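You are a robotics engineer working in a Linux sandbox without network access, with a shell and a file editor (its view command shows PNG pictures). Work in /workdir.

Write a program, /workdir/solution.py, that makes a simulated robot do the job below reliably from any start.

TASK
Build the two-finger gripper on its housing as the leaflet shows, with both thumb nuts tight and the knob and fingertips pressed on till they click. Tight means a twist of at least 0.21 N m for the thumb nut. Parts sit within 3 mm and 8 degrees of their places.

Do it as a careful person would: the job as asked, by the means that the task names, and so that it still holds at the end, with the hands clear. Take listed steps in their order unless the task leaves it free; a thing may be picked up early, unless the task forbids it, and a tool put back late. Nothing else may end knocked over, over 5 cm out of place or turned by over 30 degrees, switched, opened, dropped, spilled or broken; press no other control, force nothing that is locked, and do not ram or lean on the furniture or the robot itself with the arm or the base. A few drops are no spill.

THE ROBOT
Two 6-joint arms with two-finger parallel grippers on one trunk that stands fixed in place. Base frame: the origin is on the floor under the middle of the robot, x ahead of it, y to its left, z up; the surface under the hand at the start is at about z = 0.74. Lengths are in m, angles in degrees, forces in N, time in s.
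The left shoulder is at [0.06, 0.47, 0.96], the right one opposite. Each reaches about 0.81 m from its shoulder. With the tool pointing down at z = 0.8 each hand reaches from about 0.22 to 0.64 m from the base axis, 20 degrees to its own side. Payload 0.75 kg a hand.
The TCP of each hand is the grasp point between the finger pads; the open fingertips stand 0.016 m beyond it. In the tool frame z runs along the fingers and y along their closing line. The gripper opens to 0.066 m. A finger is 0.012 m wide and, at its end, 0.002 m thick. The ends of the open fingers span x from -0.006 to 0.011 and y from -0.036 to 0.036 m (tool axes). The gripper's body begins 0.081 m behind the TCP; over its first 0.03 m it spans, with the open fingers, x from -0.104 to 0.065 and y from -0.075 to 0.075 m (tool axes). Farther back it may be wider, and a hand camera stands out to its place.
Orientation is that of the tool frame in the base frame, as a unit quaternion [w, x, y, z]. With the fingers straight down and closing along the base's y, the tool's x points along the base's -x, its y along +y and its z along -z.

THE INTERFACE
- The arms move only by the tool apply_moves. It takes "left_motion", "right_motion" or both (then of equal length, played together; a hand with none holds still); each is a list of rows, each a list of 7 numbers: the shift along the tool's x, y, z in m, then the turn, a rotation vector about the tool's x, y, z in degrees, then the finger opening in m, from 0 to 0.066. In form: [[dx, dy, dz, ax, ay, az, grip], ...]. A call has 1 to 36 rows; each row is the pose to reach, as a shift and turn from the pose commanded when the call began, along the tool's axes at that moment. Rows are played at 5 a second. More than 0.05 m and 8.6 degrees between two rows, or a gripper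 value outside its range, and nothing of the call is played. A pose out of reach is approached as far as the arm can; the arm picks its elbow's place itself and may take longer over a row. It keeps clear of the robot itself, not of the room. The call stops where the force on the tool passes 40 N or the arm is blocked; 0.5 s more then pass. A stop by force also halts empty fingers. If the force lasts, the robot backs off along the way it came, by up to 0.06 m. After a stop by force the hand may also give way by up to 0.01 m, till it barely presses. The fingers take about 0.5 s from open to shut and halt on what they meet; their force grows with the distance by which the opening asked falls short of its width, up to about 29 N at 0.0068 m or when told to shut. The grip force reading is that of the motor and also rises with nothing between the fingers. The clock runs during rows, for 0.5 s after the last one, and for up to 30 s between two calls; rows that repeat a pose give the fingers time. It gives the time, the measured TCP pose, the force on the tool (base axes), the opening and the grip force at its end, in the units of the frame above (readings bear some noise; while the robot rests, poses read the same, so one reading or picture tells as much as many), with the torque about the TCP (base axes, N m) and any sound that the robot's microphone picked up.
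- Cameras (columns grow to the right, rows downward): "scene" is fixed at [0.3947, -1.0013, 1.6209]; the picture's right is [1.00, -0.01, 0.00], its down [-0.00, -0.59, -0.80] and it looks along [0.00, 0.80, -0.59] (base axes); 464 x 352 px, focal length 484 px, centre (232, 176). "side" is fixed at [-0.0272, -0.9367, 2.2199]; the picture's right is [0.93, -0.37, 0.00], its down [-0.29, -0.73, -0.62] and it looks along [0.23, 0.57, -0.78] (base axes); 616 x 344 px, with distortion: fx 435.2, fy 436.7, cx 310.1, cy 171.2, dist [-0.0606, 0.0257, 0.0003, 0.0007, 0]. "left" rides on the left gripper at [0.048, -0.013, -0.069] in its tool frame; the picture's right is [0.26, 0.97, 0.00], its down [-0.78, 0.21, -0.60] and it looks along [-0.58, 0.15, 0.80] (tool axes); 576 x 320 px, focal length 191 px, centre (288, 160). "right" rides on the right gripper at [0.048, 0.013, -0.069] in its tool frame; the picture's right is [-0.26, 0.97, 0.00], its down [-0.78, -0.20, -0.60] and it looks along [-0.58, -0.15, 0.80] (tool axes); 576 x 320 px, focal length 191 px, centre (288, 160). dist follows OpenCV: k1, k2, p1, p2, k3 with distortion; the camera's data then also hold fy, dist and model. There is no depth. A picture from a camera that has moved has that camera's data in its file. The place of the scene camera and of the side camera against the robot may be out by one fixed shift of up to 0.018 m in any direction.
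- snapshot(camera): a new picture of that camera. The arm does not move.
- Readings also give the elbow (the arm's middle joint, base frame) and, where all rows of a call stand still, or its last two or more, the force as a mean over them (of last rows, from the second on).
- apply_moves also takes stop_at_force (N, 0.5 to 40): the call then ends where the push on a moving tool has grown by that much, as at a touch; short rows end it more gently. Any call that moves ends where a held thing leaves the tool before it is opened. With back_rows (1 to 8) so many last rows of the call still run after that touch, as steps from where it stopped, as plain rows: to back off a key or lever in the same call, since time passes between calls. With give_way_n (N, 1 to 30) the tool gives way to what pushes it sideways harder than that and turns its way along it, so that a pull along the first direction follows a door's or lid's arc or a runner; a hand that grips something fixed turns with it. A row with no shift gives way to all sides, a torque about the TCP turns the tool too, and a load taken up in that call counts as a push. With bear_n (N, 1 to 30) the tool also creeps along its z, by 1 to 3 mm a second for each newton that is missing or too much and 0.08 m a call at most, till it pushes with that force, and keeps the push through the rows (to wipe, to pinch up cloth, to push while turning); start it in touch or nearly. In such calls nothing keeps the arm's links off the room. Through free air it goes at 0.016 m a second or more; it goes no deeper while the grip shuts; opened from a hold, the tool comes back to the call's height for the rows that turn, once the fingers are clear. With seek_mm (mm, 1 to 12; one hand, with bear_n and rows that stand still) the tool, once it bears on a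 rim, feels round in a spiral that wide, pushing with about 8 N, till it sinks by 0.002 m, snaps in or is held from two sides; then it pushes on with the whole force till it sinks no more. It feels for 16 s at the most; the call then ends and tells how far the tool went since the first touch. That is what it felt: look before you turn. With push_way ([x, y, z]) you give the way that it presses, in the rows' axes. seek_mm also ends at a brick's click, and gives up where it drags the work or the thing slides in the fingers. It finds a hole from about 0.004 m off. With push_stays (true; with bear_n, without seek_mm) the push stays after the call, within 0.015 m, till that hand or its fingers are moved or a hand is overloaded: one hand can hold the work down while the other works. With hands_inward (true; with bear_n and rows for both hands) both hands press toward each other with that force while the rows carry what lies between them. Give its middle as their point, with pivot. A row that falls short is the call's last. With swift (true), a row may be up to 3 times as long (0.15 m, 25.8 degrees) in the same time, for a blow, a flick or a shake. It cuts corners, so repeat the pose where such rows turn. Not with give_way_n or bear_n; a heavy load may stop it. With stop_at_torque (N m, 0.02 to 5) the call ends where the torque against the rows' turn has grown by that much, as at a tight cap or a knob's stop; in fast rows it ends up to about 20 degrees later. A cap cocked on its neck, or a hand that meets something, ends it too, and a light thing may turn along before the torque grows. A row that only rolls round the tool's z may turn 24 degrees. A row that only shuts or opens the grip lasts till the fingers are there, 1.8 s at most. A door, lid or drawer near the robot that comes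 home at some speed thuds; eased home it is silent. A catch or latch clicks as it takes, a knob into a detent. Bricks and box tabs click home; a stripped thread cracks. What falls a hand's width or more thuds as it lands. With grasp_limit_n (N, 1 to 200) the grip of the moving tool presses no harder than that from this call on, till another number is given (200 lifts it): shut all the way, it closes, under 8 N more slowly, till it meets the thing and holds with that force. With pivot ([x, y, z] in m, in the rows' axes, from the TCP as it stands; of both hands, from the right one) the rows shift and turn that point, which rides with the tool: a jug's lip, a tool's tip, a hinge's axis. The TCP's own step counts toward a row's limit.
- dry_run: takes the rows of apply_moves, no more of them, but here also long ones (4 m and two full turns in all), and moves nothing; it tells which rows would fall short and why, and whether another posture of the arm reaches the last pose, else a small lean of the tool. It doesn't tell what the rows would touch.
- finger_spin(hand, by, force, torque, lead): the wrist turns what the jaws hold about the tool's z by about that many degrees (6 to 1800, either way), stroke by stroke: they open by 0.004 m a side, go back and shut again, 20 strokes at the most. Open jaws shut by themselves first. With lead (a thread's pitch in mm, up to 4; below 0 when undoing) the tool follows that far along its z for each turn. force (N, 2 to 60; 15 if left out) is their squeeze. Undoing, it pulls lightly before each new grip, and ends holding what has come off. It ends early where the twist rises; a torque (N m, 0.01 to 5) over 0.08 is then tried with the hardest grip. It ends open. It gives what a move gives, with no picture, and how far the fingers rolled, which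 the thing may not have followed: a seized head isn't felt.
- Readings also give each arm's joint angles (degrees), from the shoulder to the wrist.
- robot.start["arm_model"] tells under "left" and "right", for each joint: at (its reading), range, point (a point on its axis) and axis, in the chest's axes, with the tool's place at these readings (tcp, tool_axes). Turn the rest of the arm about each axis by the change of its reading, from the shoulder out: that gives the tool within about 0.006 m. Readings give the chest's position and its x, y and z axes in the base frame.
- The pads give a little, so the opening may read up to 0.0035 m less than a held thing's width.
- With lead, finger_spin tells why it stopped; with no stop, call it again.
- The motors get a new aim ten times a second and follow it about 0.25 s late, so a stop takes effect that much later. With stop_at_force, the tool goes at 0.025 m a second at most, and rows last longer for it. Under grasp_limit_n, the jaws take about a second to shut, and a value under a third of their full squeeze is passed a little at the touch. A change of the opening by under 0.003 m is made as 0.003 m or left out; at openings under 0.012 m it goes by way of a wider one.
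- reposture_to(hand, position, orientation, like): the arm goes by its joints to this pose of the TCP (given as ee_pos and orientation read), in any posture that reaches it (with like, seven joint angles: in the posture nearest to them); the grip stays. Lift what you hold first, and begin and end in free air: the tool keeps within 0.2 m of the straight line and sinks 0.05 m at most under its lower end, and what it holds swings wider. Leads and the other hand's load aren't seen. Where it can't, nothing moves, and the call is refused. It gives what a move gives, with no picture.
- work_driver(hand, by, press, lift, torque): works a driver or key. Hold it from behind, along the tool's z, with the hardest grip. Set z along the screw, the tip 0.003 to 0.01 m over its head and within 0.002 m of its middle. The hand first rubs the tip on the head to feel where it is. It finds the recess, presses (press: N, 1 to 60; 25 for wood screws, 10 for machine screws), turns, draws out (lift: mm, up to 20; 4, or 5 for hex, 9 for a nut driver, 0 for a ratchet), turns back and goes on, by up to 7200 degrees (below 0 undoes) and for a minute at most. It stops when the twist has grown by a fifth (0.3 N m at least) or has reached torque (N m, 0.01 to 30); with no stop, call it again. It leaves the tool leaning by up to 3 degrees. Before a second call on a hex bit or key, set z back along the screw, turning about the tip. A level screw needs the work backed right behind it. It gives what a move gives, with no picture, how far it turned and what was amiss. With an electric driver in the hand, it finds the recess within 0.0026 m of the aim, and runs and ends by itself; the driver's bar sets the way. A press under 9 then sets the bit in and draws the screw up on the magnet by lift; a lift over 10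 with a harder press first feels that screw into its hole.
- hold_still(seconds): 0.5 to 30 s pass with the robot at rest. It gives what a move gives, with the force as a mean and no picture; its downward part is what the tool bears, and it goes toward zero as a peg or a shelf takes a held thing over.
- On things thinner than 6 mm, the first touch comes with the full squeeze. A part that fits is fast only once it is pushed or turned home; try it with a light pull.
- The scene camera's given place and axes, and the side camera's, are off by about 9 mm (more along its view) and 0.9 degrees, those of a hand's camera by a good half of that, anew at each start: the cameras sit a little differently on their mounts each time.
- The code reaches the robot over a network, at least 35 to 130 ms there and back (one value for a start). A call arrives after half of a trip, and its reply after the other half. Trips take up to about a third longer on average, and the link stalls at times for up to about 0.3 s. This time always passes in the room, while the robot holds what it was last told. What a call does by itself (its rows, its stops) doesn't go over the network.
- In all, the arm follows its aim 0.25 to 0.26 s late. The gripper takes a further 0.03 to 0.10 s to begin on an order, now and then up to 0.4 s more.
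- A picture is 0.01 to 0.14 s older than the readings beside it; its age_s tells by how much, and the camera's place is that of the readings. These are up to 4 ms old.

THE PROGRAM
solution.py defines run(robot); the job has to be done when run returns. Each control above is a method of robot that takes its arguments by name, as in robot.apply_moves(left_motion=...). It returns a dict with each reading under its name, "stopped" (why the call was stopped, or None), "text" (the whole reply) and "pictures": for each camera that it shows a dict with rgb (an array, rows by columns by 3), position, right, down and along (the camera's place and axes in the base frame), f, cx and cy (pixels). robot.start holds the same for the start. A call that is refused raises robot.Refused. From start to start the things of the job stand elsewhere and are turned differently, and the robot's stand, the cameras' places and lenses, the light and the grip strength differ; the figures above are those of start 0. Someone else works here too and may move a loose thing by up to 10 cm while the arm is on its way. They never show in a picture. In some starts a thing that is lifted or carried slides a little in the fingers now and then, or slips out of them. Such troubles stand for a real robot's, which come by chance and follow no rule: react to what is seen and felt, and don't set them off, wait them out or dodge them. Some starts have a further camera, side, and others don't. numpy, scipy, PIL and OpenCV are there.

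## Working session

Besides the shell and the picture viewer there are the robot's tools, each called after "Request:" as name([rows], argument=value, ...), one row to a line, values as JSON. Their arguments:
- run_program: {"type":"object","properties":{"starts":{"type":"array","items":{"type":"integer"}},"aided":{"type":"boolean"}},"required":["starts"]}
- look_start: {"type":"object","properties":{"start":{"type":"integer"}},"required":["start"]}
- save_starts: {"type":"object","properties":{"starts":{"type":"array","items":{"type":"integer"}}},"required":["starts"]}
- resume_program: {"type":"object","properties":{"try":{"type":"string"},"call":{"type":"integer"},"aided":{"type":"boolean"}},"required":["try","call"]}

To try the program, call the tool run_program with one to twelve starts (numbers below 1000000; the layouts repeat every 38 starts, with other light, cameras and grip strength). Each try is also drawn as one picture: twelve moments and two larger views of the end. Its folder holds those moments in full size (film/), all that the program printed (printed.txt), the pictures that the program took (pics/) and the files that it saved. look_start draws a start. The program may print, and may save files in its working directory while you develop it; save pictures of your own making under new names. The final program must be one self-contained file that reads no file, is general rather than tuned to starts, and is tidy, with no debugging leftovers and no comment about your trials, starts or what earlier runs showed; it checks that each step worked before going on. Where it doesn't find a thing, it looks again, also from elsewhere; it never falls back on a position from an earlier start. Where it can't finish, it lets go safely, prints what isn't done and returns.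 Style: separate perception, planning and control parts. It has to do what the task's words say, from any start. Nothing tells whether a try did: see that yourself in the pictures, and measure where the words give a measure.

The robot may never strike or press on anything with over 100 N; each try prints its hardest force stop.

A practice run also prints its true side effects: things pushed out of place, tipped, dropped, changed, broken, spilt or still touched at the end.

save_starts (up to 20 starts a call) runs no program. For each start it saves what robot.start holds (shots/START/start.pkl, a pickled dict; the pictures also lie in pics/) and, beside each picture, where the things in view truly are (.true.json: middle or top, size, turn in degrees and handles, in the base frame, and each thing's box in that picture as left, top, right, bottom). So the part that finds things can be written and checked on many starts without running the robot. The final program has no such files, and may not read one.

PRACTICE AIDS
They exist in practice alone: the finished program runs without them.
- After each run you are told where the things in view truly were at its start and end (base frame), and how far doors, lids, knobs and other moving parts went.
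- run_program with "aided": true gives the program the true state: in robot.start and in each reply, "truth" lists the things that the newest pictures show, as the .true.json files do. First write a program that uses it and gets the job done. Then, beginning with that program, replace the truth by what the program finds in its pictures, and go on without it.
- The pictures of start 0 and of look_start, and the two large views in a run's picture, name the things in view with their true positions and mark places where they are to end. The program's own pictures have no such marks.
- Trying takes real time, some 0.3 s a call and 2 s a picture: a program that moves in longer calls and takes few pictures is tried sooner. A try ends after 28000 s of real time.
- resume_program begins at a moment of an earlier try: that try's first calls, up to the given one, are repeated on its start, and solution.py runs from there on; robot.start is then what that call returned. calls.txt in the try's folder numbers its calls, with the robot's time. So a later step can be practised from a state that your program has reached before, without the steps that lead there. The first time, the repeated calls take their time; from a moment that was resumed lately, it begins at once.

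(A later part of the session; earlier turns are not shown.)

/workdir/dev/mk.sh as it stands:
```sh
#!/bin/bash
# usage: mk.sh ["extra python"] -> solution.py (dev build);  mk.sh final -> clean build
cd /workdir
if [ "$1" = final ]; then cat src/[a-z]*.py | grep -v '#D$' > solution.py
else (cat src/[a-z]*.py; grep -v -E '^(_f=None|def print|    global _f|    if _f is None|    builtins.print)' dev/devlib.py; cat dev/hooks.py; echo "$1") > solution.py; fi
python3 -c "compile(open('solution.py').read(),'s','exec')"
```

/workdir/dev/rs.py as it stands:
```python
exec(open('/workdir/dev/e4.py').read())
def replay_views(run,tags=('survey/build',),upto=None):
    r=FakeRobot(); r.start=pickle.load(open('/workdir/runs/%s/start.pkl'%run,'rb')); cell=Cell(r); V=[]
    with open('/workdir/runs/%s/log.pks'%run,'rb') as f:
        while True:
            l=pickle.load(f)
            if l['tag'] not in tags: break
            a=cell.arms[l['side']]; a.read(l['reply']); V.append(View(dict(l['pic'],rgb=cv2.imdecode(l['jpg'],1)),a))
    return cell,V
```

```bash
cd /workdir; cat src/h_control.py src/c_parts.py
```

```text
# ======================================================================================
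# Control: one arm
# ======================================================================================

class Slack:
    """How far an arm's joints rest from their aims: a sag, a friction band round it and a tremor (degrees)."""

    TREMOR, TREMOR_TRAVEL = spread(0.55, 0.14), 4 * MM
    DOUBT = np.array([0.03, 0.15, 0.12, 0.05, 0.08, 0.05])

    def __init__(self, side):
        self.side = side
        self.x = np.zeros(18)
        self.P = np.diag(np.r_[self.DOUBT, 0.6 * self.DOUBT, np.full(6, 0.2)] ** 2)

    def band(self, q):
        out = np.hypot(*(forward(self.side, q)[:2, 3] - SHOULDERS[self.side][:2]))
        return (np.array([0, 0.1 + 2.7 * out, 0.22, 0, 0.18, 0]) + self.x[:6],
                np.maximum(np.array([0.16, 0.5 + 1.35 * out, 0.42, 0.15, 0.18, 0.17]) + self.x[6:12], 0.05))

    def tremor(self, q):
        J = jacobian(self.side, q, forward(self.side, q)[:3, 3])
        M = np.degrees(np.linalg.solve(J.T @ J + 1e-5 * np.eye(6), J.T * self.TREMOR))
        return M @ M.T

    def lasting(self, aims):
        """The share of the present tremor that outlasts a move through these aims."""
        travel = np.linalg.norm(np.diff(forward(self.side, aims)[:, :3, 3], axis=0), axis=1).sum()
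        return max(1 - travel / self.TREMOR_TRAVEL, 0.0)

    def loosen(self, share):
        self.P[range(6), range(6)] += (share * self.DOUBT) ** 2

    def move(self, aims):
        keep = self.lasting(aims)
        F = np.r_[np.ones(12), np.full(6, keep)]
        self.x, self.P = F * self.x, self.P * np.outer(F, F)
        self.P[12:, 12:] += (1 - keep ** 2) * self.tremor(aims[-1])
        self.loosen(np.sqrt(min(0.01 + np.abs(aims[-1] - aims[0])[:3].sum() / 80, 0.5)))

    def learn(self, q, aim, ways):
        """Takes in where the joints came to rest; ways tells how each turned last, 0 for not at all."""
        sag, half = self.band(q)
        off = q - aim - sag - self.x[12:]
        ways = np.where(ways != 0, ways, -np.sign(off) * (np.abs(off) > half))
        used = np.flatnonzero(ways)
        A = np.hstack([np.eye(6), -np.diag(ways), np.eye(6)])[used]
        gain = self.P @ A.T @ np.linalg.inv(A @ self.P @ A.T + 0.05 ** 2 * np.eye(len(used)))
        self.x = self.x + gain @ (off + ways * half)[used]
        self.P = self.P - gain @ A @ self.P


class Arm:
    """Moves one arm by its joints, allowing for their slack and for the calibration that the scene keeps."""

    STIFFNESS = np.array([300.0, 230.0, 290.0, 125.0, 125.0, 125.0])  # N m for each radian

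    def __init__(self, robot, side):
        self.robot, self.side, self.slack = robot, side, Slack(side)
        self.signs = np.array([1, 1, 1, 1, 1, 1]) if side == "right" else np.array([-1, 1, 1, -1, 1, -1])
        self.offsets, self.flex, self.clicks = np.zeros(6), np.zeros(6), 0
        self.read(robot.start)
        self.mount = inverse(self.read_pose) @ picture_pose(robot.start["pictures"][side])
        self.aim, self.anchored, self.grip = self.q.copy(), False, min(self.opening, FULL_OPENING)

    def read(self, reply):
        def value(name):
            return np.array(reply[f"{self.side}_{name}"], float)

        w, x, y, z = value("orientation")
        self.read_pose = frame(value("ee_pos"), Rotation.from_quat([x, y, z, w]).as_matrix())
        q, tcp = value("joint angles")[[0, 1, 3, 4, 5, 6]] * self.signs, self.read_pose[:3, 3]
        J = jacobian(self.side, q, tcp)[:3] * np.radians(1)
        self.q = q + J.T @ np.linalg.solve(J @ J.T + np.eye(3) * (1.5 * MM) ** 2, tcp - forward(self.side, q)[:3, 3])
        self.force, self.moment = value("contact_force"), value("moment")
        self.opening, self.reply = float(value("opening")), reply
        self.clicks += any("heard" in line and ("snap" in line or "click" in line) for line in reply.get("text", "").splitlines())

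    def corrected(self, q, read_pose):
        return forward(self.side, q + self.offsets) @ inverse(forward(self.side, q)) @ read_pose

    def pose(self):
        return self.corrected(self.q, self.read_pose)

    def joints_for(self, T):
        return backward(self.side, T) - self.offsets

    def error(self, goal, point):
        """The twist that takes the tool to goal, about a point given in the tool's frame."""
        pose = self.pose()
        return twist_between(pose, goal, carry(pose, point))

    def look(self):
        return View(self.robot.snapshot(camera=self.side)["pictures"][self.side], self)

    def anchor(self):
        """Makes the commanded pose a known one, so that rows can be reckoned from it. For free air only."""
        T = forward(self.side, self.q - self.slack.band(self.q)[0])
        x, y, z, w = Rotation.from_matrix(T[:3, :3]).as_quat().tolist()
        try:
            self.read(self.robot.reposture_to(hand=self.side, position=T[:3, 3].tolist(), orientation=[w, x, y, z]))
        except self.robot.Refused:
            return
        self.aim, self.anchored = backward(self.side, T), True

    def play(self, aims, grip=None, **options):
        """Sends joint aims as rows. False where the robot stopped or fell short."""
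        self.grip = self.grip if grip is None else float(np.clip(grip, 0, FULL_OPENING))
        for first in range(0, len(aims), 36):
            part = np.array(aims[first:first + 36])
            steps = inverse(forward(self.side, self.aim)) @ forward(self.side, part)
            rows = [[*T[:3, 3].tolist(), *np.degrees(turn_of(T)).tolist(), self.grip] for T in steps]
            try:
                reply = self.robot.apply_moves(**{self.side + "_motion": rows}, **options)
            except self.robot.Refused:
                note('REFUSED', rows) #D
                return False
            self.read(reply)
            self.slack.move(np.vstack([self.aim, part]))
            self.aim = part[-1]
            if reply["stopped"] or "commanded pose is now" in reply["text"] or "out of reach" in reply["text"]:
                self._lose_aim()
                return False
        return True

    def _lose_aim(self):
        self.aim, self.anchored = self.q.copy(), False
        self.slack.loosen(1.5)

    def _rows_to(self, start, end, swift):
        a, b = forward(self.side, np.array([start, end]))
        size = max(np.linalg.norm(b[:3, 3] - a[:3, 3]) / 0.047, np.degrees(np.linalg.norm(turn_of(inverse(a) @ b))) / 8.2)
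        count = int(size / (3 if swift else 1)) + 1
        return [start + (end - start) * (k + 1) / count for k in range(count)]

    def follow(self, path, grip=None, rest=0, free=True, **options):
        """Goes through joint postures, each aim leading by the slack of the way that its joint turns."""
        tremor = np.sqrt(np.diag(self.slack.tremor(path[-1])))
        aims, aim, last, run = [], self.aim, self.q.copy(), np.zeros(6)
        for q in path:
            sag, half = self.slack.band(q)
            step = q - last
            lead = np.clip(step / (0.6 * tremor), -1, 1)
            lead[1] = np.sign(step[1]) if abs(step[1]) > 0.04 else np.clip((aim - q + sag)[1] / half[1], -1, 1)
            aim = q - sag + lead * half
            aim = aim - self.slack.x[12:] * self.slack.lasting(np.array([self.aim, aim]))
            aim[2] = max(aim[2], JOINT_LOW[2] + 4)
            aims += self._rows_to(aims[-1] if aims else self.aim, aim, options.get("swift"))
            run = np.where(run * step > 0, run + step, np.where(np.abs(lead) == 1, step, 0))
            last = np.where(np.abs(lead) == 1, q, last)
        before = self.q
        done = self.play(aims + [aim] * rest, grip, **options)
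        if done and free:
            gone = self.q - before if len(path) == 1 else run / 10
            self.slack.learn(self.q, self.aim, np.where((np.abs(lead) == 1) & (gone * lead > 0.07), lead, 0))
        return done

    def line(self, goal, step):
        """Postures along the straight line to a pose."""
        start = self.pose()
        twist = twist_between(start, goal, start[:3, 3])
        count = int(max(np.linalg.norm(twist[:3]) / step, np.degrees(np.linalg.norm(twist[3:])) / (step * 400))) + 1
        drift = self.q - self.joints_for(start)
        return [self.joints_for(twisted(start, twist * (k + 1) / count, start[:3, 3])) + drift for k in range(count)]

    def glide(self, goal, step=8 * MM, **options):
        return self.follow(self.line(goal, step), **options)

    def step(self, goal, **options):
        return self.follow(self.line(goal, 1.0), **options)

    def softness(self, point):
        """How far a point of the tool gives for each newton that pushes it up, and the joints with it."""
        levers = jacobian(self.side, self.q, carry(self.pose(), point))[2]
        return levers @ (levers / self.STIFFNESS), np.degrees(levers / self.STIFFNESS)

    def bear(self, goal, point, force):
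        """Aims at a pose, and beyond it so that a point of the tool pushes straight down with that force."""
        return self.follow([self.line(goal, 1.0)[-1] - force * self.softness(point)[1]], free=False)

    def trim(self, goal, point, allowed):
        """The posture that puts a point of the tool within allowed of goal, sparing the joints with most slack."""
        J = jacobian(self.side, self.q + self.offsets, carry(self.pose(), point)) * np.radians(1) / allowed[:, None]
        error = self.error(goal, point) / allowed
        for still in ([1, 2], [1], []):
            used = [k for k in range(6) if k not in still]
            change = np.zeros(6)
            change[used] = np.linalg.solve(J[:, used].T @ J[:, used] + 0.5 * np.eye(len(used)), J[:, used].T @ error)
            if np.abs(J @ change - error).max() < 0.7:
                break
        return self.q + change

    def settle(self, goal, allowed, point=PAD, tries=6):
        """Trims the tool in free air until it is within allowed of goal."""
        for _ in range(tries):
            if (np.abs(self.error(goal, point)) < allowed).all():
                return True
            self.follow([self.trim(goal, point, allowed)])
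        return bool((np.abs(self.error(goal, point)) < allowed).all())

    def set_grip(self, opening):
        done = self.play([self.aim] * 2, opening, grasp_limit_n=200)
        self.slack.loosen(1)
        return done

    def seek(self, force, width):
        """Pushes straight down with that force and feels for the opening within width (mm)."""
        way = -self.pose()[2, :3]
        self.play([self.aim] * 2, bear_n=force, seek_mm=width, push_way=way.tolist())
        self._lose_aim()

    def roll(self, degrees, pace, **options):
        """Turns the last joint alone, by up to pace degrees a row."""
        count = int(np.ceil(abs(degrees) / pace - 1e-6))
        return self.play([self.aim + np.eye(6)[5] * degrees * (k + 1) / count for k in range(count)], **options)


# ======================================================================================
# The kit (each part's own axes are those of the housing once it is fitted; mm)
# ======================================================================================

class Grip:
    """Two opposite faces to hold a part by: their distance, the height of their top and how deep the fingertips go.

    A grip with one finger in a hole of the part serves only to move it about the table.
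    """

    def __init__(self, width, top, depths, across="y", x=0.0, y=0.0, cost=0.0, in_hole=False):
        self.width, self.top, self.depths, self.x, self.y = width, top, depths, x, y
        self.headings, self.cost, self.in_hole = (0, 180) if across == "y" else (90, -90), cost, in_hole


class Kind:
    """A sort of thing. It looks and fits the same after a turn by period degrees; 0 stands for round."""

    def __init__(self, name, period, solids, grips=(), marked=None):
        self.name, self.period, self.grips = name, period, grips
        self.shape = Shape(*solids, marked=marked)


def tooth(colour, root, tip, height, pose):
    """A tooth along x; root and tip are each a distance and a width."""
    outline = [(root[0], -root[1] / 2), (tip[0], -tip[1] / 2), (tip[0], tip[1] / 2), (root[0], root[1] / 2)]
    return Solid(colour, *[carry(pose, [(x, y, z) for x, y in outline]) for z in (0, height)])


HOUSING = Kind("housing", 360, [
    block("steel", 190, 99.7, 0, 12.6, corner=4.6),
    block("slate", 150, 56, 24.1, 53.5, corner=4.2, holes=[
        bore(33, 28, 53.5), bore(16.6, 33, 53.5, 29.5), slot(13, 41.3, 33, 53.5, -31),
        bore(10.5, 40, 53.5, 50, -18), bore(10.5, 40, 53.5, -50, 18)]),
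    *[cylinder("steel", 7.8, 53.5, 104, x, top=1, sides=16) for x in (63, -63)]])
HOLDER = Kind("washer holder", 360, [
    block("slate", 181.5, 40, 0, 13.4, corner=4, holes=[bore(9.6, 0, 13.4, x) for x in (-22.5, -67.5)]),
    *[cylinder("slate", d, z0, z1, x, sides=16) for x in (22.5, 67.5) for d, z0, z1 in ((17.4, 13.4, 24), (8, 24, 28.5))]])
BOARD = Kind("driver board", 180, [block("green", 11, 39.8, 0, 32.6)],
             [Grip(11, 33, (9,), "x"), Grip(40, 33, (7,), "y", cost=3)])
CAPACITOR = Kind("capacitor", 0, [cylinder("navy", 15.4, 0, 31.5, top=0.7, foot=0.5, sides=24), cylinder("steel", 12, 31, 31.7, sides=24)],
                 [Grip(16, 32, (9,))], marked=lambda x, y, z: np.hypot(x, y) > 7)
MOTOR = Kind("motor", 0, [cylinder("black", 31.8, 0, 7.3), cylinder("steel", 31.8, 7.3, 38.5),
                          cylinder("steel", 5.7, 38.5, 63, top=0.8, sides=16)], [Grip(32, 38.5, (9,))])
PIN = Kind("dowel pin", 0, [cylinder("steel", 10, 0, 26, top=1.2, sides=24)], [Grip(10, 26, (9,))])
GUIDE = Kind("rack guide", 180, [
    block("white", 150, 56, 0, 28.9, corner=4, holes=[slot(78.7, 46.8, 16.8, 28.9), bore(8.4, 0, 28.9, 63), bore(8.4, 0, 28.9, -63)]),
    *[block("white", 21.5, 3.1, 16.8, 23.9, -28.6 * way, 10 * way) for way in (1, -1)]], [Grip(56, 29, (14,))])
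PINION = Kind("pinion", 360 / 14, [
    cylinder("brass", 23.4, 0, 11.6), cylinder("brass", 11.9, 11.6, 40, top=1.2, sides=24),
    *[tooth("brass", (11.4, 2.0), (15.8, 0.7), 11, about_z(90 + k * 360 / 14)) for k in range(14)]], [Grip(12, 40, (15, 11))])
RACK = Kind("rack", 360, [
    block("steel", 70, 6.9, 0, 11.9, 0, 19.65), block("steel", 14.1, 9.2, 0, 11.9, 28, 11.6),
    block("steel", 14.1, 14.1, 0, 40, 28, 0, top=1.5),
    *[tooth("steel", (0, 4.2), (4, 1.6), 11.9, about_z(-90, (2 * np.pi * (k - 4.5), 16.25, 0))) for k in range(8)]],
    [Grip(14, 40, (17, 12), "x", 28), Grip(14, 40, (17, 12), "y", 28)])
COVER = Kind("cover", 180, [block("blue", 150, 56, 0, 8.2, corner=4, holes=[
    bore(17.6, 0, 8.2), *[bore(9, 0, 8.2, x) for x in (63, -63)], *[slot(24.3, 15.7, 0, 8.2, x) for x in (28, -28)]])],
    [Grip(56, 9, (7,)), *[Grip(20, 9, (7,), "y", x, y, 2, True) for x in (28, -28) for y in (18, -18)]])
BUSH = Kind("guide bush", 0, [cylinder("black", 16.6, 0, 7.8), cylinder("black", 21.8, 7.8, 16.6, holes=[bore(12.6, 7.8, 16.6)])],
            [Grip(22, 17, (7,))])
KNOB = Kind("knob", 0, [cylinder("red", 21.8, 0, 12)], [Grip(22, 13, (9,))])
WASHER = Kind("washer", 0, [cylinder("steel", 22.8, 0, 3.9, holes=[bore(9.4, 0, 3.9)])], [Grip(23, 4, (4.5, 3.0))])
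NUT = Kind("thumb nut", 0, [cylinder("black", 18.6, 0, 12.1), cylinder("black", 26.9, 12.1, 23.8, holes=[bore(10, 12.1, 23.8)])],
           [Grip(27, 24, (10,))])
FINGER = Kind("finger", 360, [
    block("steel", 22, 22.6, 0, 21.5), Solid("steel", rect(21.3, 20.1, 21.5), rect(14.1, 20, 52, -10.1)),
    block("steel", 8.2, 14, 52, 65, -10.1, top=1.2)],
    [Grip(20, 52, (14,), "y", -7), Grip(8, 65, (11,), "x", -10, cost=2)])
FINGERTIP = Kind("fingertip", 180, [block("orange", 14, 21, 0, 21, corner=2.4)],
                 [Grip(14, 21.5, (13,), "x"), Grip(21, 21.5, (13,), "y")])

PEGS = [about_z(0, (x * MM, 0, 24 * MM)) for x in (22.5, 67.5)]
LEAFLET_WIDTH = 424
LEAFLET = Shape(Solid("white", rect(210, LEAFLET_WIDTH + 10, 0, 101), rect(20, LEAFLET_WIDTH + 10, 272, 156)), spacing=50)
PLATFORM = Shape(block("black", 100, 1100, 31, 95, 126), spacing=50)
# What may stand on the table, for as long as nothing has been seen.
UNSEEN = Shape(block("white", 600, 1300, 0, 108, 480), Solid("white", rect(200, 900, 0, 680), rect(50, 900, 270, 755)), spacing=200)


class Seat:
    """A part's place on the housing, and the height above it at which the part first engages.

    how: "slide" goes in and may be felt into its hole, "set" goes on without that, "drop" is let go just above its place,
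    "click" is pressed on and "screw" is screwed on. on is the seat of a sliding part that carries this one.
    """

    def __init__(self, kind, x, y, z, entry, how="slide", yaw=0.0, on=None):
        self.kind, self.local, self.how, self.on = kind, about_z(yaw, np.array([x, y, z]) * MM), how, on
        self.entry, self.release = entry * MM, {"drop": 4, "screw": 6.4}.get(how, 0) * MM


RACK_SEATS = [Seat(RACK, 0, 0, 71.3, 13, "set", yaw) for yaw in (0, 180)]
FINGER_SEATS = [Seat(FINGER, 28 * way, 0, 93.8, 17.5, "set", 90 - 90 * way, on) for way, on in zip((1, -1), RACK_SEATS)]
SEATS = [
    Seat(BOARD, -31, 0, 33.8, 20), Seat(CAPACITOR, 29.5, 0, 34, 20), Seat(MOTOR, 0, 0, 27.6, 26),
    Seat(PIN, 50, -18, 41, 13), Seat(PIN, -50, 18, 41, 13),
    Seat(GUIDE, 0, 0, 54.3, 50), Seat(PINION, 0, 0, 71.3, 20), *RACK_SEATS,
    Seat(COVER, 0, 0, 84, 27), Seat(BUSH, 0, 0, 85, 26), Seat(KNOB, 0, 0, 103.3, 8, "click"),
    *[Seat(WASHER, x, 0, 92.3, 12, "drop") for x in (63, -63)], *[Seat(NUT, x, 0, 96.1, 8, "screw") for x in (63, -63)],
    *FINGER_SEATS, *[Seat(FINGERTIP, 17.9 * way, 0, 144.5, 14, "click", on=on) for way, on in zip((1, -1), FINGER_SEATS)]]
# The loose things, those first that are easiest to tell from the others.
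INVENTORY = [COVER, HOLDER, GUIDE, FINGERTIP, FINGERTIP, KNOB, NUT, NUT, BOARD, CAPACITOR, PINION, BUSH,
             RACK, RACK, MOTOR, FINGER, FINGER, PIN, PIN]
THREAD_PITCH = 1.25 * MM
```

```bash
cd /workdir; cat src/f_finding.py; cat dev/t_reg.py
```

```text
# ======================================================================================
# Perception: finding things
# ======================================================================================

# Ranges of brightness, red over green and blue over green, all as logarithms against the table's wood.
COLOURS = {
    "black": ((-9, -0.2, -0.25), (-0.8, 0.2, 0.28)), "blue": ((-0.8, -0.7, 0.3), (0.2, -0.35, 0.7)),
    "brass": ((-1.4, 0.08, -1.6), (0.2, 0.33, -0.25)), "green": ((-1.9, -0.9, -0.9), (-0.4, -0.14, 0.03)),
    "navy": ((-1.6, -0.4, 0.36), (-0.3, 0.05, 1.2)), "orange": ((-1.1, 0.38, -1.2), (0.0, 0.66, -0.2)),
    "red": ((-1.3, 0.55, -0.2), (-0.1, 1.3, 0.25)), "slate": ((-1.4, -0.26, 0.18), (-0.35, -0.09, 0.38)),
    "steel": ((-0.85, -0.2, -0.08), (0.5, 0.04, 0.28)), "white": ((-0.15, -0.19, 0.07), (0.6, -0.06, 0.26))}
COLOUR_BLUR = np.array([0.15, 0.04, 0.05], np.float32)
WHOLE_TABLE = (0.17, 0.74, -0.62, 0.62)


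def around(place, reach):
    """The region of the table within reach of a place."""
    return max(place[0] - reach, WHOLE_TABLE[0]), place[0] + reach, place[1] - reach, place[1] + reach


def silhouette(view, bodies, grow):
    """The pixels that bodies cover, and those within grow of them."""
    mask = np.zeros(view.size[::-1], np.uint8)
    for shape, T in bodies:
        for solid in shape.solids:
            corners = carry(T, solid.corners)
            corners = corners[(corners - view.eye) @ view.T[:3, 2] > 2 * MM]
            if len(corners) > 2:
                cv2.fillConvexPoly(mask, cv2.convexHull(np.clip(view.project(corners), -2e4, 2e4).round().astype(np.int32)), 1)
    return cv2.dilate(mask, np.ones((2 * grow + 1,) * 2, np.uint8)) > 0


class Clues:
    """A view's colours against the table's and its edges, wherever nothing known explains them."""

    def __init__(self, view):
        self.view = view
        rgb = cv2.GaussianBlur(view.rgb.astype(np.float32), (0, 0), 0.7)
        red, green, blue = np.moveaxis(rgb, 2, 0)
        warm = (red > 1.15 * blue) & (green > 1.04 * blue) & (red > 0.5 * np.percentile(red[::4, ::4], 80))
        logs = np.log((rgb / (np.median(rgb[warm], 0) if warm.any() else np.float32(200)) + 0.1) / 1.1)
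        hues = np.dstack([logs.mean(2), logs[..., 0] - logs[..., 1], logs[..., 2] - logs[..., 1]]).astype(np.float32)
        wooden = np.exp(-0.5 * ((hues / np.float32([0.35, 0.05, 0.07])) ** 2).sum(2))
        level = cv2.GaussianBlur(hues * wooden[..., None], (0, 0), 12) / (cv2.GaussianBlur(wooden, (0, 0), 12)[..., None] + 0.01)
        off = np.maximum(np.abs(hues - level) - np.float32([0.05, 0.01, 0.02]), 0) / np.float32([0.13, 0.025, 0.04])
        self.hues = packed(np.dstack([hues, np.exp(-0.5 * (off ** 2).sum(2))]))
        gx, gy = (cv2.Sobel(view.tones / np.float32(4000), cv2.CV_32F, *order) / 8 for order in ((1, 0), (0, 1)))
        tensor = np.dstack([(gx * gx).sum(2), (gx * gy).sum(2), (gy * gy).sum(2)])
        energy = tensor[..., :1] + tensor[..., 2:]
        self.edges = packed(1.3 * tensor / (energy + 0.25 * cv2.dilate(energy, np.ones((5, 5)))[..., None] + 0.024 ** 2))
        self.jaws = silhouette(view, view.jaws(), 5)
        self.explain([], None)

    def explain(self, bodies, table):
        """Leaves open what is neither one of the bodies nor beyond the table's bounds."""
        closed = self.jaws | silhouette(self.view, bodies, 1)
        if table:
            x, y, _ = np.moveaxis(self.view.on_level(np.indices(self.view.size).T, TABLE), 2, 0)
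            closed |= (x < table[0]) | (x > table[1]) | (y < table[2]) | (y > table[3])
        self.open = packed(~closed)

    def colour(self, pixels, names):
        """From 1 where pixels have the named colours to -1 where they have not."""
        hues = sample(self.hues, pixels)
        low, high = (np.array([COLOURS[name][k] for name in names], np.float32) for k in (0, 1))
        within = np.exp(-0.5 * (((hues[..., :3] - np.clip(hues[..., :3], low, high)) / COLOUR_BLUR) ** 2).sum(-1))
        return within * (2 - 1.4 * hues[..., 3]) - 1

    def rate(self, shape, T, shifts):
        """For a shape at T moved by each shift: the evidence of its edges, that of its colours, and how much of it shows."""
        view, eye = self.view, carry(inverse(T), self.view.eye)
        chosen = np.flatnonzero(shape.outline(eye)[0])
        chosen = chosen[::len(chosen) // 160 + 1]
        chosen = chosen[~shape.hides(eye, shape.points[chosen])]
        faces, names, angle = shape.surface(eye, 50)
        if not len(chosen) or not len(faces):
            return np.zeros((3, len(shifts)))
        points = carry(T, shape.points[chosen])
        along = view.project(points + 0.1 * shape.steps[chosen] @ T[:3, :3].T) - view.project(points)
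        lengths, (tx, ty) = np.linalg.norm(along, axis=1), unit(along).T
        pixels = view.project(points + shifts[:, None])
        edges = (sample(self.edges, pixels) * np.c_[ty * ty - 0.4 * tx * tx, -2.8 * tx * ty, tx * tx - 0.4 * ty * ty]).sum(2)
        edges = (edges * sample(self.open, pixels)) @ lengths / (lengths.sum() + 1e-9)
        pixels = view.project(carry(T, faces) + shifts[:, None])
        shown = sample(self.open, pixels)
        size = view.focal * np.sqrt(angle * len(faces))
        return size * np.array([edges, (self.colour(pixels, names) * shown).mean(1), shown.mean(1)])


class Sighting:
    """A pose at which pictures show a kind of thing, and how well they do."""

    def __init__(self, shape, pose, evidence, clues):
        self.pose, self.middle, self.clues = pose, carry(pose, shape.middle), clues
        self.score = merit(evidence)
        self.edges, self.colour = evidence[:2] / (evidence[2] + 6)
        quality = self.score / (evidence[2] + 6)
        self.likely = self.edges > 0.24 and quality > 0.24 and self.score > 6
        self.certain = self.edges > 0.3 and quality > 0.35 and self.score > 16


def merit(evidence):
    edges, colour, shown = evidence
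    return edges + 0.35 * colour - 0.22 * shown


def level_grid(x0, x1, y0, y1, pitch):
    x, y = np.meshgrid(np.arange(x0, x1 + 1e-9, pitch), np.arange(y0, y1 + 1e-9, pitch), indexing="ij")
    return np.dstack([x, y, 0 * x])


def likely_places(shape, rest, all_clues, region):
    """Places in a region of the table, those first at which the pictures have most of a shape's colour."""
    pitch, corners = 4 * MM, carry(rest, shape.corners)
    grid, height = level_grid(*region, pitch) + TABLE * UP, min(corners[:, 2].max(), 0.055)
    names = shape.surface(shape.middle + [0.1, 0.1, 0.3], 50)[1]
    name = "steel" if names.count("steel") > 0.7 * len(names) else max(sorted(set(names) - {"steel"}), key=names.count)
    total, weight = np.zeros(grid.shape[:2]), np.zeros(grid.shape[:2])
    for clues in all_clues:
        for share in (0.25, 0.7):
            pixels = clues.view.project(grid + share * height * UP)
            shown = sample(clues.open, pixels) * np.minimum(0.25 / np.linalg.norm(grid - clues.view.eye, axis=2), 1) ** 3
            value = np.maximum(clues.colour(pixels, [name]), 0)
            if name == "steel":
                value = (value + sample(clues.edges, pixels)[..., ::2].sum(2)) / 2
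            total, weight = total + shown * value, weight + shown
    width = np.ptp(corners[:, :2], axis=0).max()
    heat = cv2.GaussianBlur(total / (weight + 1), (0, 0), width / 4.5 / pitch)
    heat -= 0.7 * cv2.GaussianBlur(heat, (0, 0), (width / 2 + 8 * MM) / pitch)
    peaks = np.argwhere((heat >= cv2.dilate(heat, np.ones((7, 7)))) & (heat > 0.01))
    return [grid[i, j] for i, j in sorted(peaks, key=lambda p: -heat[tuple(p)])]


def best_clues(all_clues, point, count=5):
    """The views that show a point best."""
    def worth(clues):
        ring = clues.view.project(point + disc(40, 0, sides=8) * MM)
        return sample(clues.open, ring[None]).mean() / max(np.linalg.norm(point - clues.view.eye), 0.2) ** 2

    return [c for c in sorted(all_clues, key=worth, reverse=True)[:count] if worth(c) > 1.5]


def search(shape, rest, period, clues, place, radius):
    """The best pose of a shape that rests on the table within radius of a place, turned any way."""
    corners = carry(rest, shape.corners)
    centred = frame(np.r_[-(corners.min(0) + corners.max(0))[:2] / 2, 0]) @ rest
    reach = np.ptp(corners[:, :2], axis=0).max() / 2

    def best(yaws, about, span, pitch):
        shifts = level_grid(-span, span, -span, span, pitch).reshape(-1, 3)
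        results = []
        for yaw in yaws:
            evidence = sum(c.rate(shape, about_z(yaw, about) @ centred, shifts) for c in clues)
            k = merit(evidence).argmax()
            results.append((merit(evidence)[k], yaw, about + shifts[k], evidence[:, k]))
        return sorted(results, key=lambda r: -r[0])

    pitch = max(reach / 16, 1.6 * MM)
    step = min(np.degrees(2 * pitch / reach), period / 3) if period else 0
    starts = []
    for result in best(np.arange(0, period, step) if period else [0], place, radius, pitch):
        if len(starts) < 3 and all(abs(wrap(result[1] - other[1], period)) > 2.1 * step for other in starts):
            starts.append(result)
    finals = []
    for _, yaw, about, _ in starts:
        for share in (0.4, 0.15):
            final = best(yaw + step * share * np.arange(-1, 2) if period else [0], about, 4 * pitch * share, pitch * share)[0]
            _, yaw, about, _ = final
        finals.append(final)
    _, yaw, about, evidence = max(finals, key=lambda r: r[0])
    return Sighting(shape, about_z(yaw, about) @ centred, evidence, clues)


def sightings(shape, period, all_clues, region, rest=np.eye(4), views=5):
    """Where in a region the pictures show a shape, the best first."""
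    found = []
    apart = np.ptp(carry(rest, shape.corners)[:, :2], axis=0).max() / 2 + 6 * MM
    for place in likely_places(shape, rest, all_clues, region)[:10]:
        clues = best_clues(all_clues, place + 0.01 * UP, views)
        if clues and all(np.linalg.norm((s.middle - place)[:2]) > apart for s in found if s.likely):
            found.append(search(shape, rest, period, clues, place, 8 * MM + 0.4 * shape.radius))
            if found[-1].certain and found[-1].edges > 0.44:
                break
    return sorted(found, key=lambda s: -s.score)


def bare_table(all_clues):
    """A grid on the table, and how surely the pictures show bare wood at its points: at best, and on average."""
    grid = level_grid(0.1, 0.9, -0.75, 0.75, 4 * MM) + TABLE * UP
    wood, shown = [], []
    for clues in all_clues:
        near, pixels = np.linalg.norm(grid - clues.view.eye, axis=2) < 0.5, clues.view.project(grid)
        wood.append(near * sample(clues.hues[..., 3] * ~clues.jaws, pixels))
        shown.append(near * sample(packed(~clues.jaws), pixels))
    return grid, np.max(wood, 0), np.sum(wood, 0) / (np.sum(shown, 0) + 0.01)


def table_bounds(grid, wood):
    """The table's edges, as met on the way out from its middle. An edge in the platform's shadow is taken to lie under it."""
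    x, y = grid[:, 0, 0], grid[0, :, 1]
    near = x[(np.median(wood[:, np.abs(y) < 0.45], 1) < 0.6) & (x < 0.32)].max(initial=0) + 8 * MM
    off = np.median(wood[np.abs(x - 0.45) < 0.15], 0) < 0.4
    return (near if near > 0.2 else 0.175, 0.8,
            y[off & (y < -0.55)].max(initial=-0.75) + 0.01, y[off & (y > 0.55)].min(initial=0.75) - 0.01)


def leaflet_pose(grid, wood):
    """The middle of the leaflet's lower edge: bare wood before and beside it, none behind."""
    pitch, half = grid[1, 0, 0] - grid[0, 0, 0], LEAFLET_WIDTH * MM / 2
    local = level_grid(-0.1, 0.1, -0.28, 0.28, pitch)
    best = -np.inf, None
    for yaw in np.arange(-25, 25.1, 1.0):
        x, y, _ = np.moveaxis(local @ about_z(yaw)[:3, :3], 2, 0)
        pattern = ((x > -0.015) & (x < 0.06) & (np.abs(y) < half + 0.015)) * np.where((x > 0) & (np.abs(y) < half), -1, 1)
        fit = cv2.filter2D(wood - 0.5, -1, pattern.astype(np.float32), borderType=cv2.BORDER_CONSTANT)
        fit[(grid[..., 0] < 0.45) | (grid[..., 0] > 0.78)] = -np.inf
        best = max(best, (fit.max(), about_z(yaw, grid.reshape(-1, 3)[fit.argmax()])), key=lambda b: b[0])
    return best[1]


class Survey:
    """Finds things in a set of views and enters them in the scene."""

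    def __init__(self, scene):
        self.scene, self.clues = scene, []

    def add(self, views):
        self.clues += [Clues(view) for view in views]
        self.register()

    def register(self):
        """Sets each view's pose by the things that it shows."""
        for clues in self.clues:
            before = self.scene.state()
            self.scene.observe(clues.view, self.scene.in_view(clues.view, 0.35))
            self.scene.restore(before)
        self.explain()

    def explain(self):
        for clues in self.clues:
            clues.explain(self.scene.bodies(clues.view) + self.scene.fixtures, self.scene.table)

    def enter(self, thing, sighting, arms=None, views=3):
        """Enters a thing where it was sighted, unless its edges fail to fit the pictures closely. Tells whether it did."""
        scene, first = self.scene, sighting.clues[0].view
        looks = [clues.view for arm in arms or sorted(scene.arms, key=lambda a: a is not first.arm)
                 for clues in best_clues([c for c in self.clues if c.view.arm is arm], sighting.pose[:3, 3], views)]
        before, poses = scene.state(), [view.tool for view in looks]
        scene.sight(thing, sighting.pose, first)
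        fits = [scene.observe(view, [thing])[thing] for view in looks]
        quality = sum(fit.quality * fit.seen ** 2 for fit in fits) / (sum(fit.seen ** 2 for fit in fits) + 20)
        note('  enter', thing.kind.name, '%.2f' % quality, *['%.2f/%d' % (f.quality, f.seen) for f in fits]) if quality < 0.55 else 0 #D
        self.quality = quality #D
        if quality < FAIR - 0.07:
            scene.restore(before)
            for view, tool in zip(looks, poses):
                view.refresh(tool)
        self.register() if thing.shape.radius > 0.05 else self.explain()
        return not thing.lost

    def locate(self, housing):
        """Finds the housing, by the arm that sees it best."""
        found = sightings(housing.shape, 360, self.clues, (0.25, 0.62, -0.35, 0.35), views=1)
        return any(self.enter(housing, s, [s.clues[0].view.arm], 6) for s in found if s.likely)

    def calibrate(self, housing, views):
        """Learns an arm's errors from its pictures of the housing."""
        for view in views:
            before, pose = self.scene.state(), housing.pose()
            if self.scene.observe(view, [housing])[housing].quality < SURE:
                self.scene.restore(before)
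                view.refresh()
                seen = search(housing.shape, np.eye(4), 360, [Clues(view)], pose[:3, 3], 45 * MM)
                if seen.likely:
                    self.scene.align(housing, seen.pose @ about_z(180 * round(yaw_of(inverse(pose) @ seen.pose) / 180)), view, spread(4, 2))
                note('  aligned', seen.likely, mmdeg(twist_between(pose, seen.pose, pose[:3, 3]))) #D
                self.scene.observe(view, [housing])
        self.add(views)

    def lay_out(self, housing):
        """Finds which way round the housing stands, the table's bounds and the leaflet."""
        housing.lost, place = True, housing.pose()[:3, 3]
        self.explain()
        again = search(housing.shape, np.eye(4), 360, best_clues(self.clues, place), place, 5 * MM)
        if abs(yaw_of(inverse(again.pose) @ housing.local)) > 90:
            housing.local = housing.local @ about_z(180)
        housing.lost = False
        grid, best, mean = bare_table(self.clues)
        self.scene.table = table_bounds(grid, mean)
        self.scene.fixtures[1:] = [(LEAFLET, leaflet_pose(grid, best))]
        self.explain()

    def candidates(self, thing, region):
        return sightings(self.scene.with_load(thing), thing.kind.period, self.clues, region)
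exec(open('/workdir/dev/rs.py').read())
note=lambda *a:builtins.print('    ',*a)
for run in sys.argv[1:]:
    cell,V=replay_views(run); V=V[:26]; sv=Survey(cell.scene); sv.add(V); t0=time.time(); sc=cell.scene; H=cell.housing; ok=sv.locate(H); qs=[sv.quality]
    for arm in sc.arms:
        vs=sorted([v for v in V if v.arm is arm and v.contains(v.project(H.middle()),40)],key=lambda v:np.linalg.norm(v.eye-H.middle()))[:3]
        sv.clues=[c for c in sv.clues if c.view not in vs]; sv.calibrate(H,vs)
    sv.lay_out(H); un=[]
    for t in [t for t in sc.things if t.lost]:
        f=sv.candidates(t,WHOLE_TABLE)
        if f and f[0].certain: sv.enter(t,f[0]); qs.append(sv.quality)
        if t.lost: un.append(t.kind.name)
    err=[]
    for t in truth(int(run.split('start')[1])):
        if t['name'] in TK and TK[t['name']] is not WASHER:
            d=min([np.linalg.norm((x.pose()-tpose(t))[:2,3]) for x in sc.things if x.kind is TK[t['name']] and not x.lost]+[1]); err.append((round(d*1e3),t['name']))
    print(run,ok,np.array(sc.table)*1e3,'minq %.2f'%min(qs),un,sorted(err)[-3:],'%.0fs'%(time.time()-t0))
```

```bash
cd /workdir; kill -- -$(cat /tmp/bash_jobs.1000/cb4cd0695c1d/pid); sed -n 262,282p src/j_job.py; dev/mk.sh; python3 dev/lint.py all | head -20; cp -r src /tmp/src_030
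```

```text
    def look_in_seat(self, seat, part):
        """Sees whether a part that went missing over its seat has fallen into it."""
        place = self.place_of(seat)
        offset = (inverse(self.housing.pose()) @ part.pose() - place)[:3, 3]
        if np.hypot(*offset[:2]) < 0.02 and offset[2] > -0.01 and not part.searches and not self.housing.lost:
            self.cell.doubted.discard(part)
            self.lodge(seat, part, place)
            try:
                self.inspect(seat, part)
            except Setback:
                pass

    def place_of(self, seat):
        """Where on the housing a part belongs, given where the sliding part under it has come to lie."""
        if not seat.on:
            return seat.local
        shift = (self.placed[seat.on].local @ inverse(seat.on.local) @ seat.local)[:2, 3] - seat.local[:2, 3]
        return frame(np.r_[shift, 0]) @ seat.local

    def goals(self, seat):
unused local i in genexpr
unused local outline in tooth
unused local z in tooth
unused local k in genexpr
unused local arm in enter
unused local height in plan_route
unused local pull in plan_route
unused local cants in holds_of
unused local skews in holds_of
unused local turns in plan_staging
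unused local pose in genexpr
unused local way in sweep_poses
unused local drift in line
unused local still in trim
unused local obstacles in let_go
unused local ix in checkpoint
unused __getattr__
unused json
unused overlay
unknown attrs ['AIM', 'DOUBT', 'FAINT', 'GAP', 'JOINT_DOUBT', 'JOINT_DRIFT', 'JOINT_FLEX', 'SCALES', 'STIFFNESS', 'TIGHT', 'TREMOR', 'TREMOR_TRAVEL', '_getframe', 'apply_moves', 'as_matrix', 'as_quat', 'as_rotvec', 'cache', 'co_name', 'exists', 'f_code', 'format_exc', 'from_matrix', 'from_quat', 'path', 'print', 'process_time', 'reposture_to', 'snapshot', 'stdout', 'time']
```

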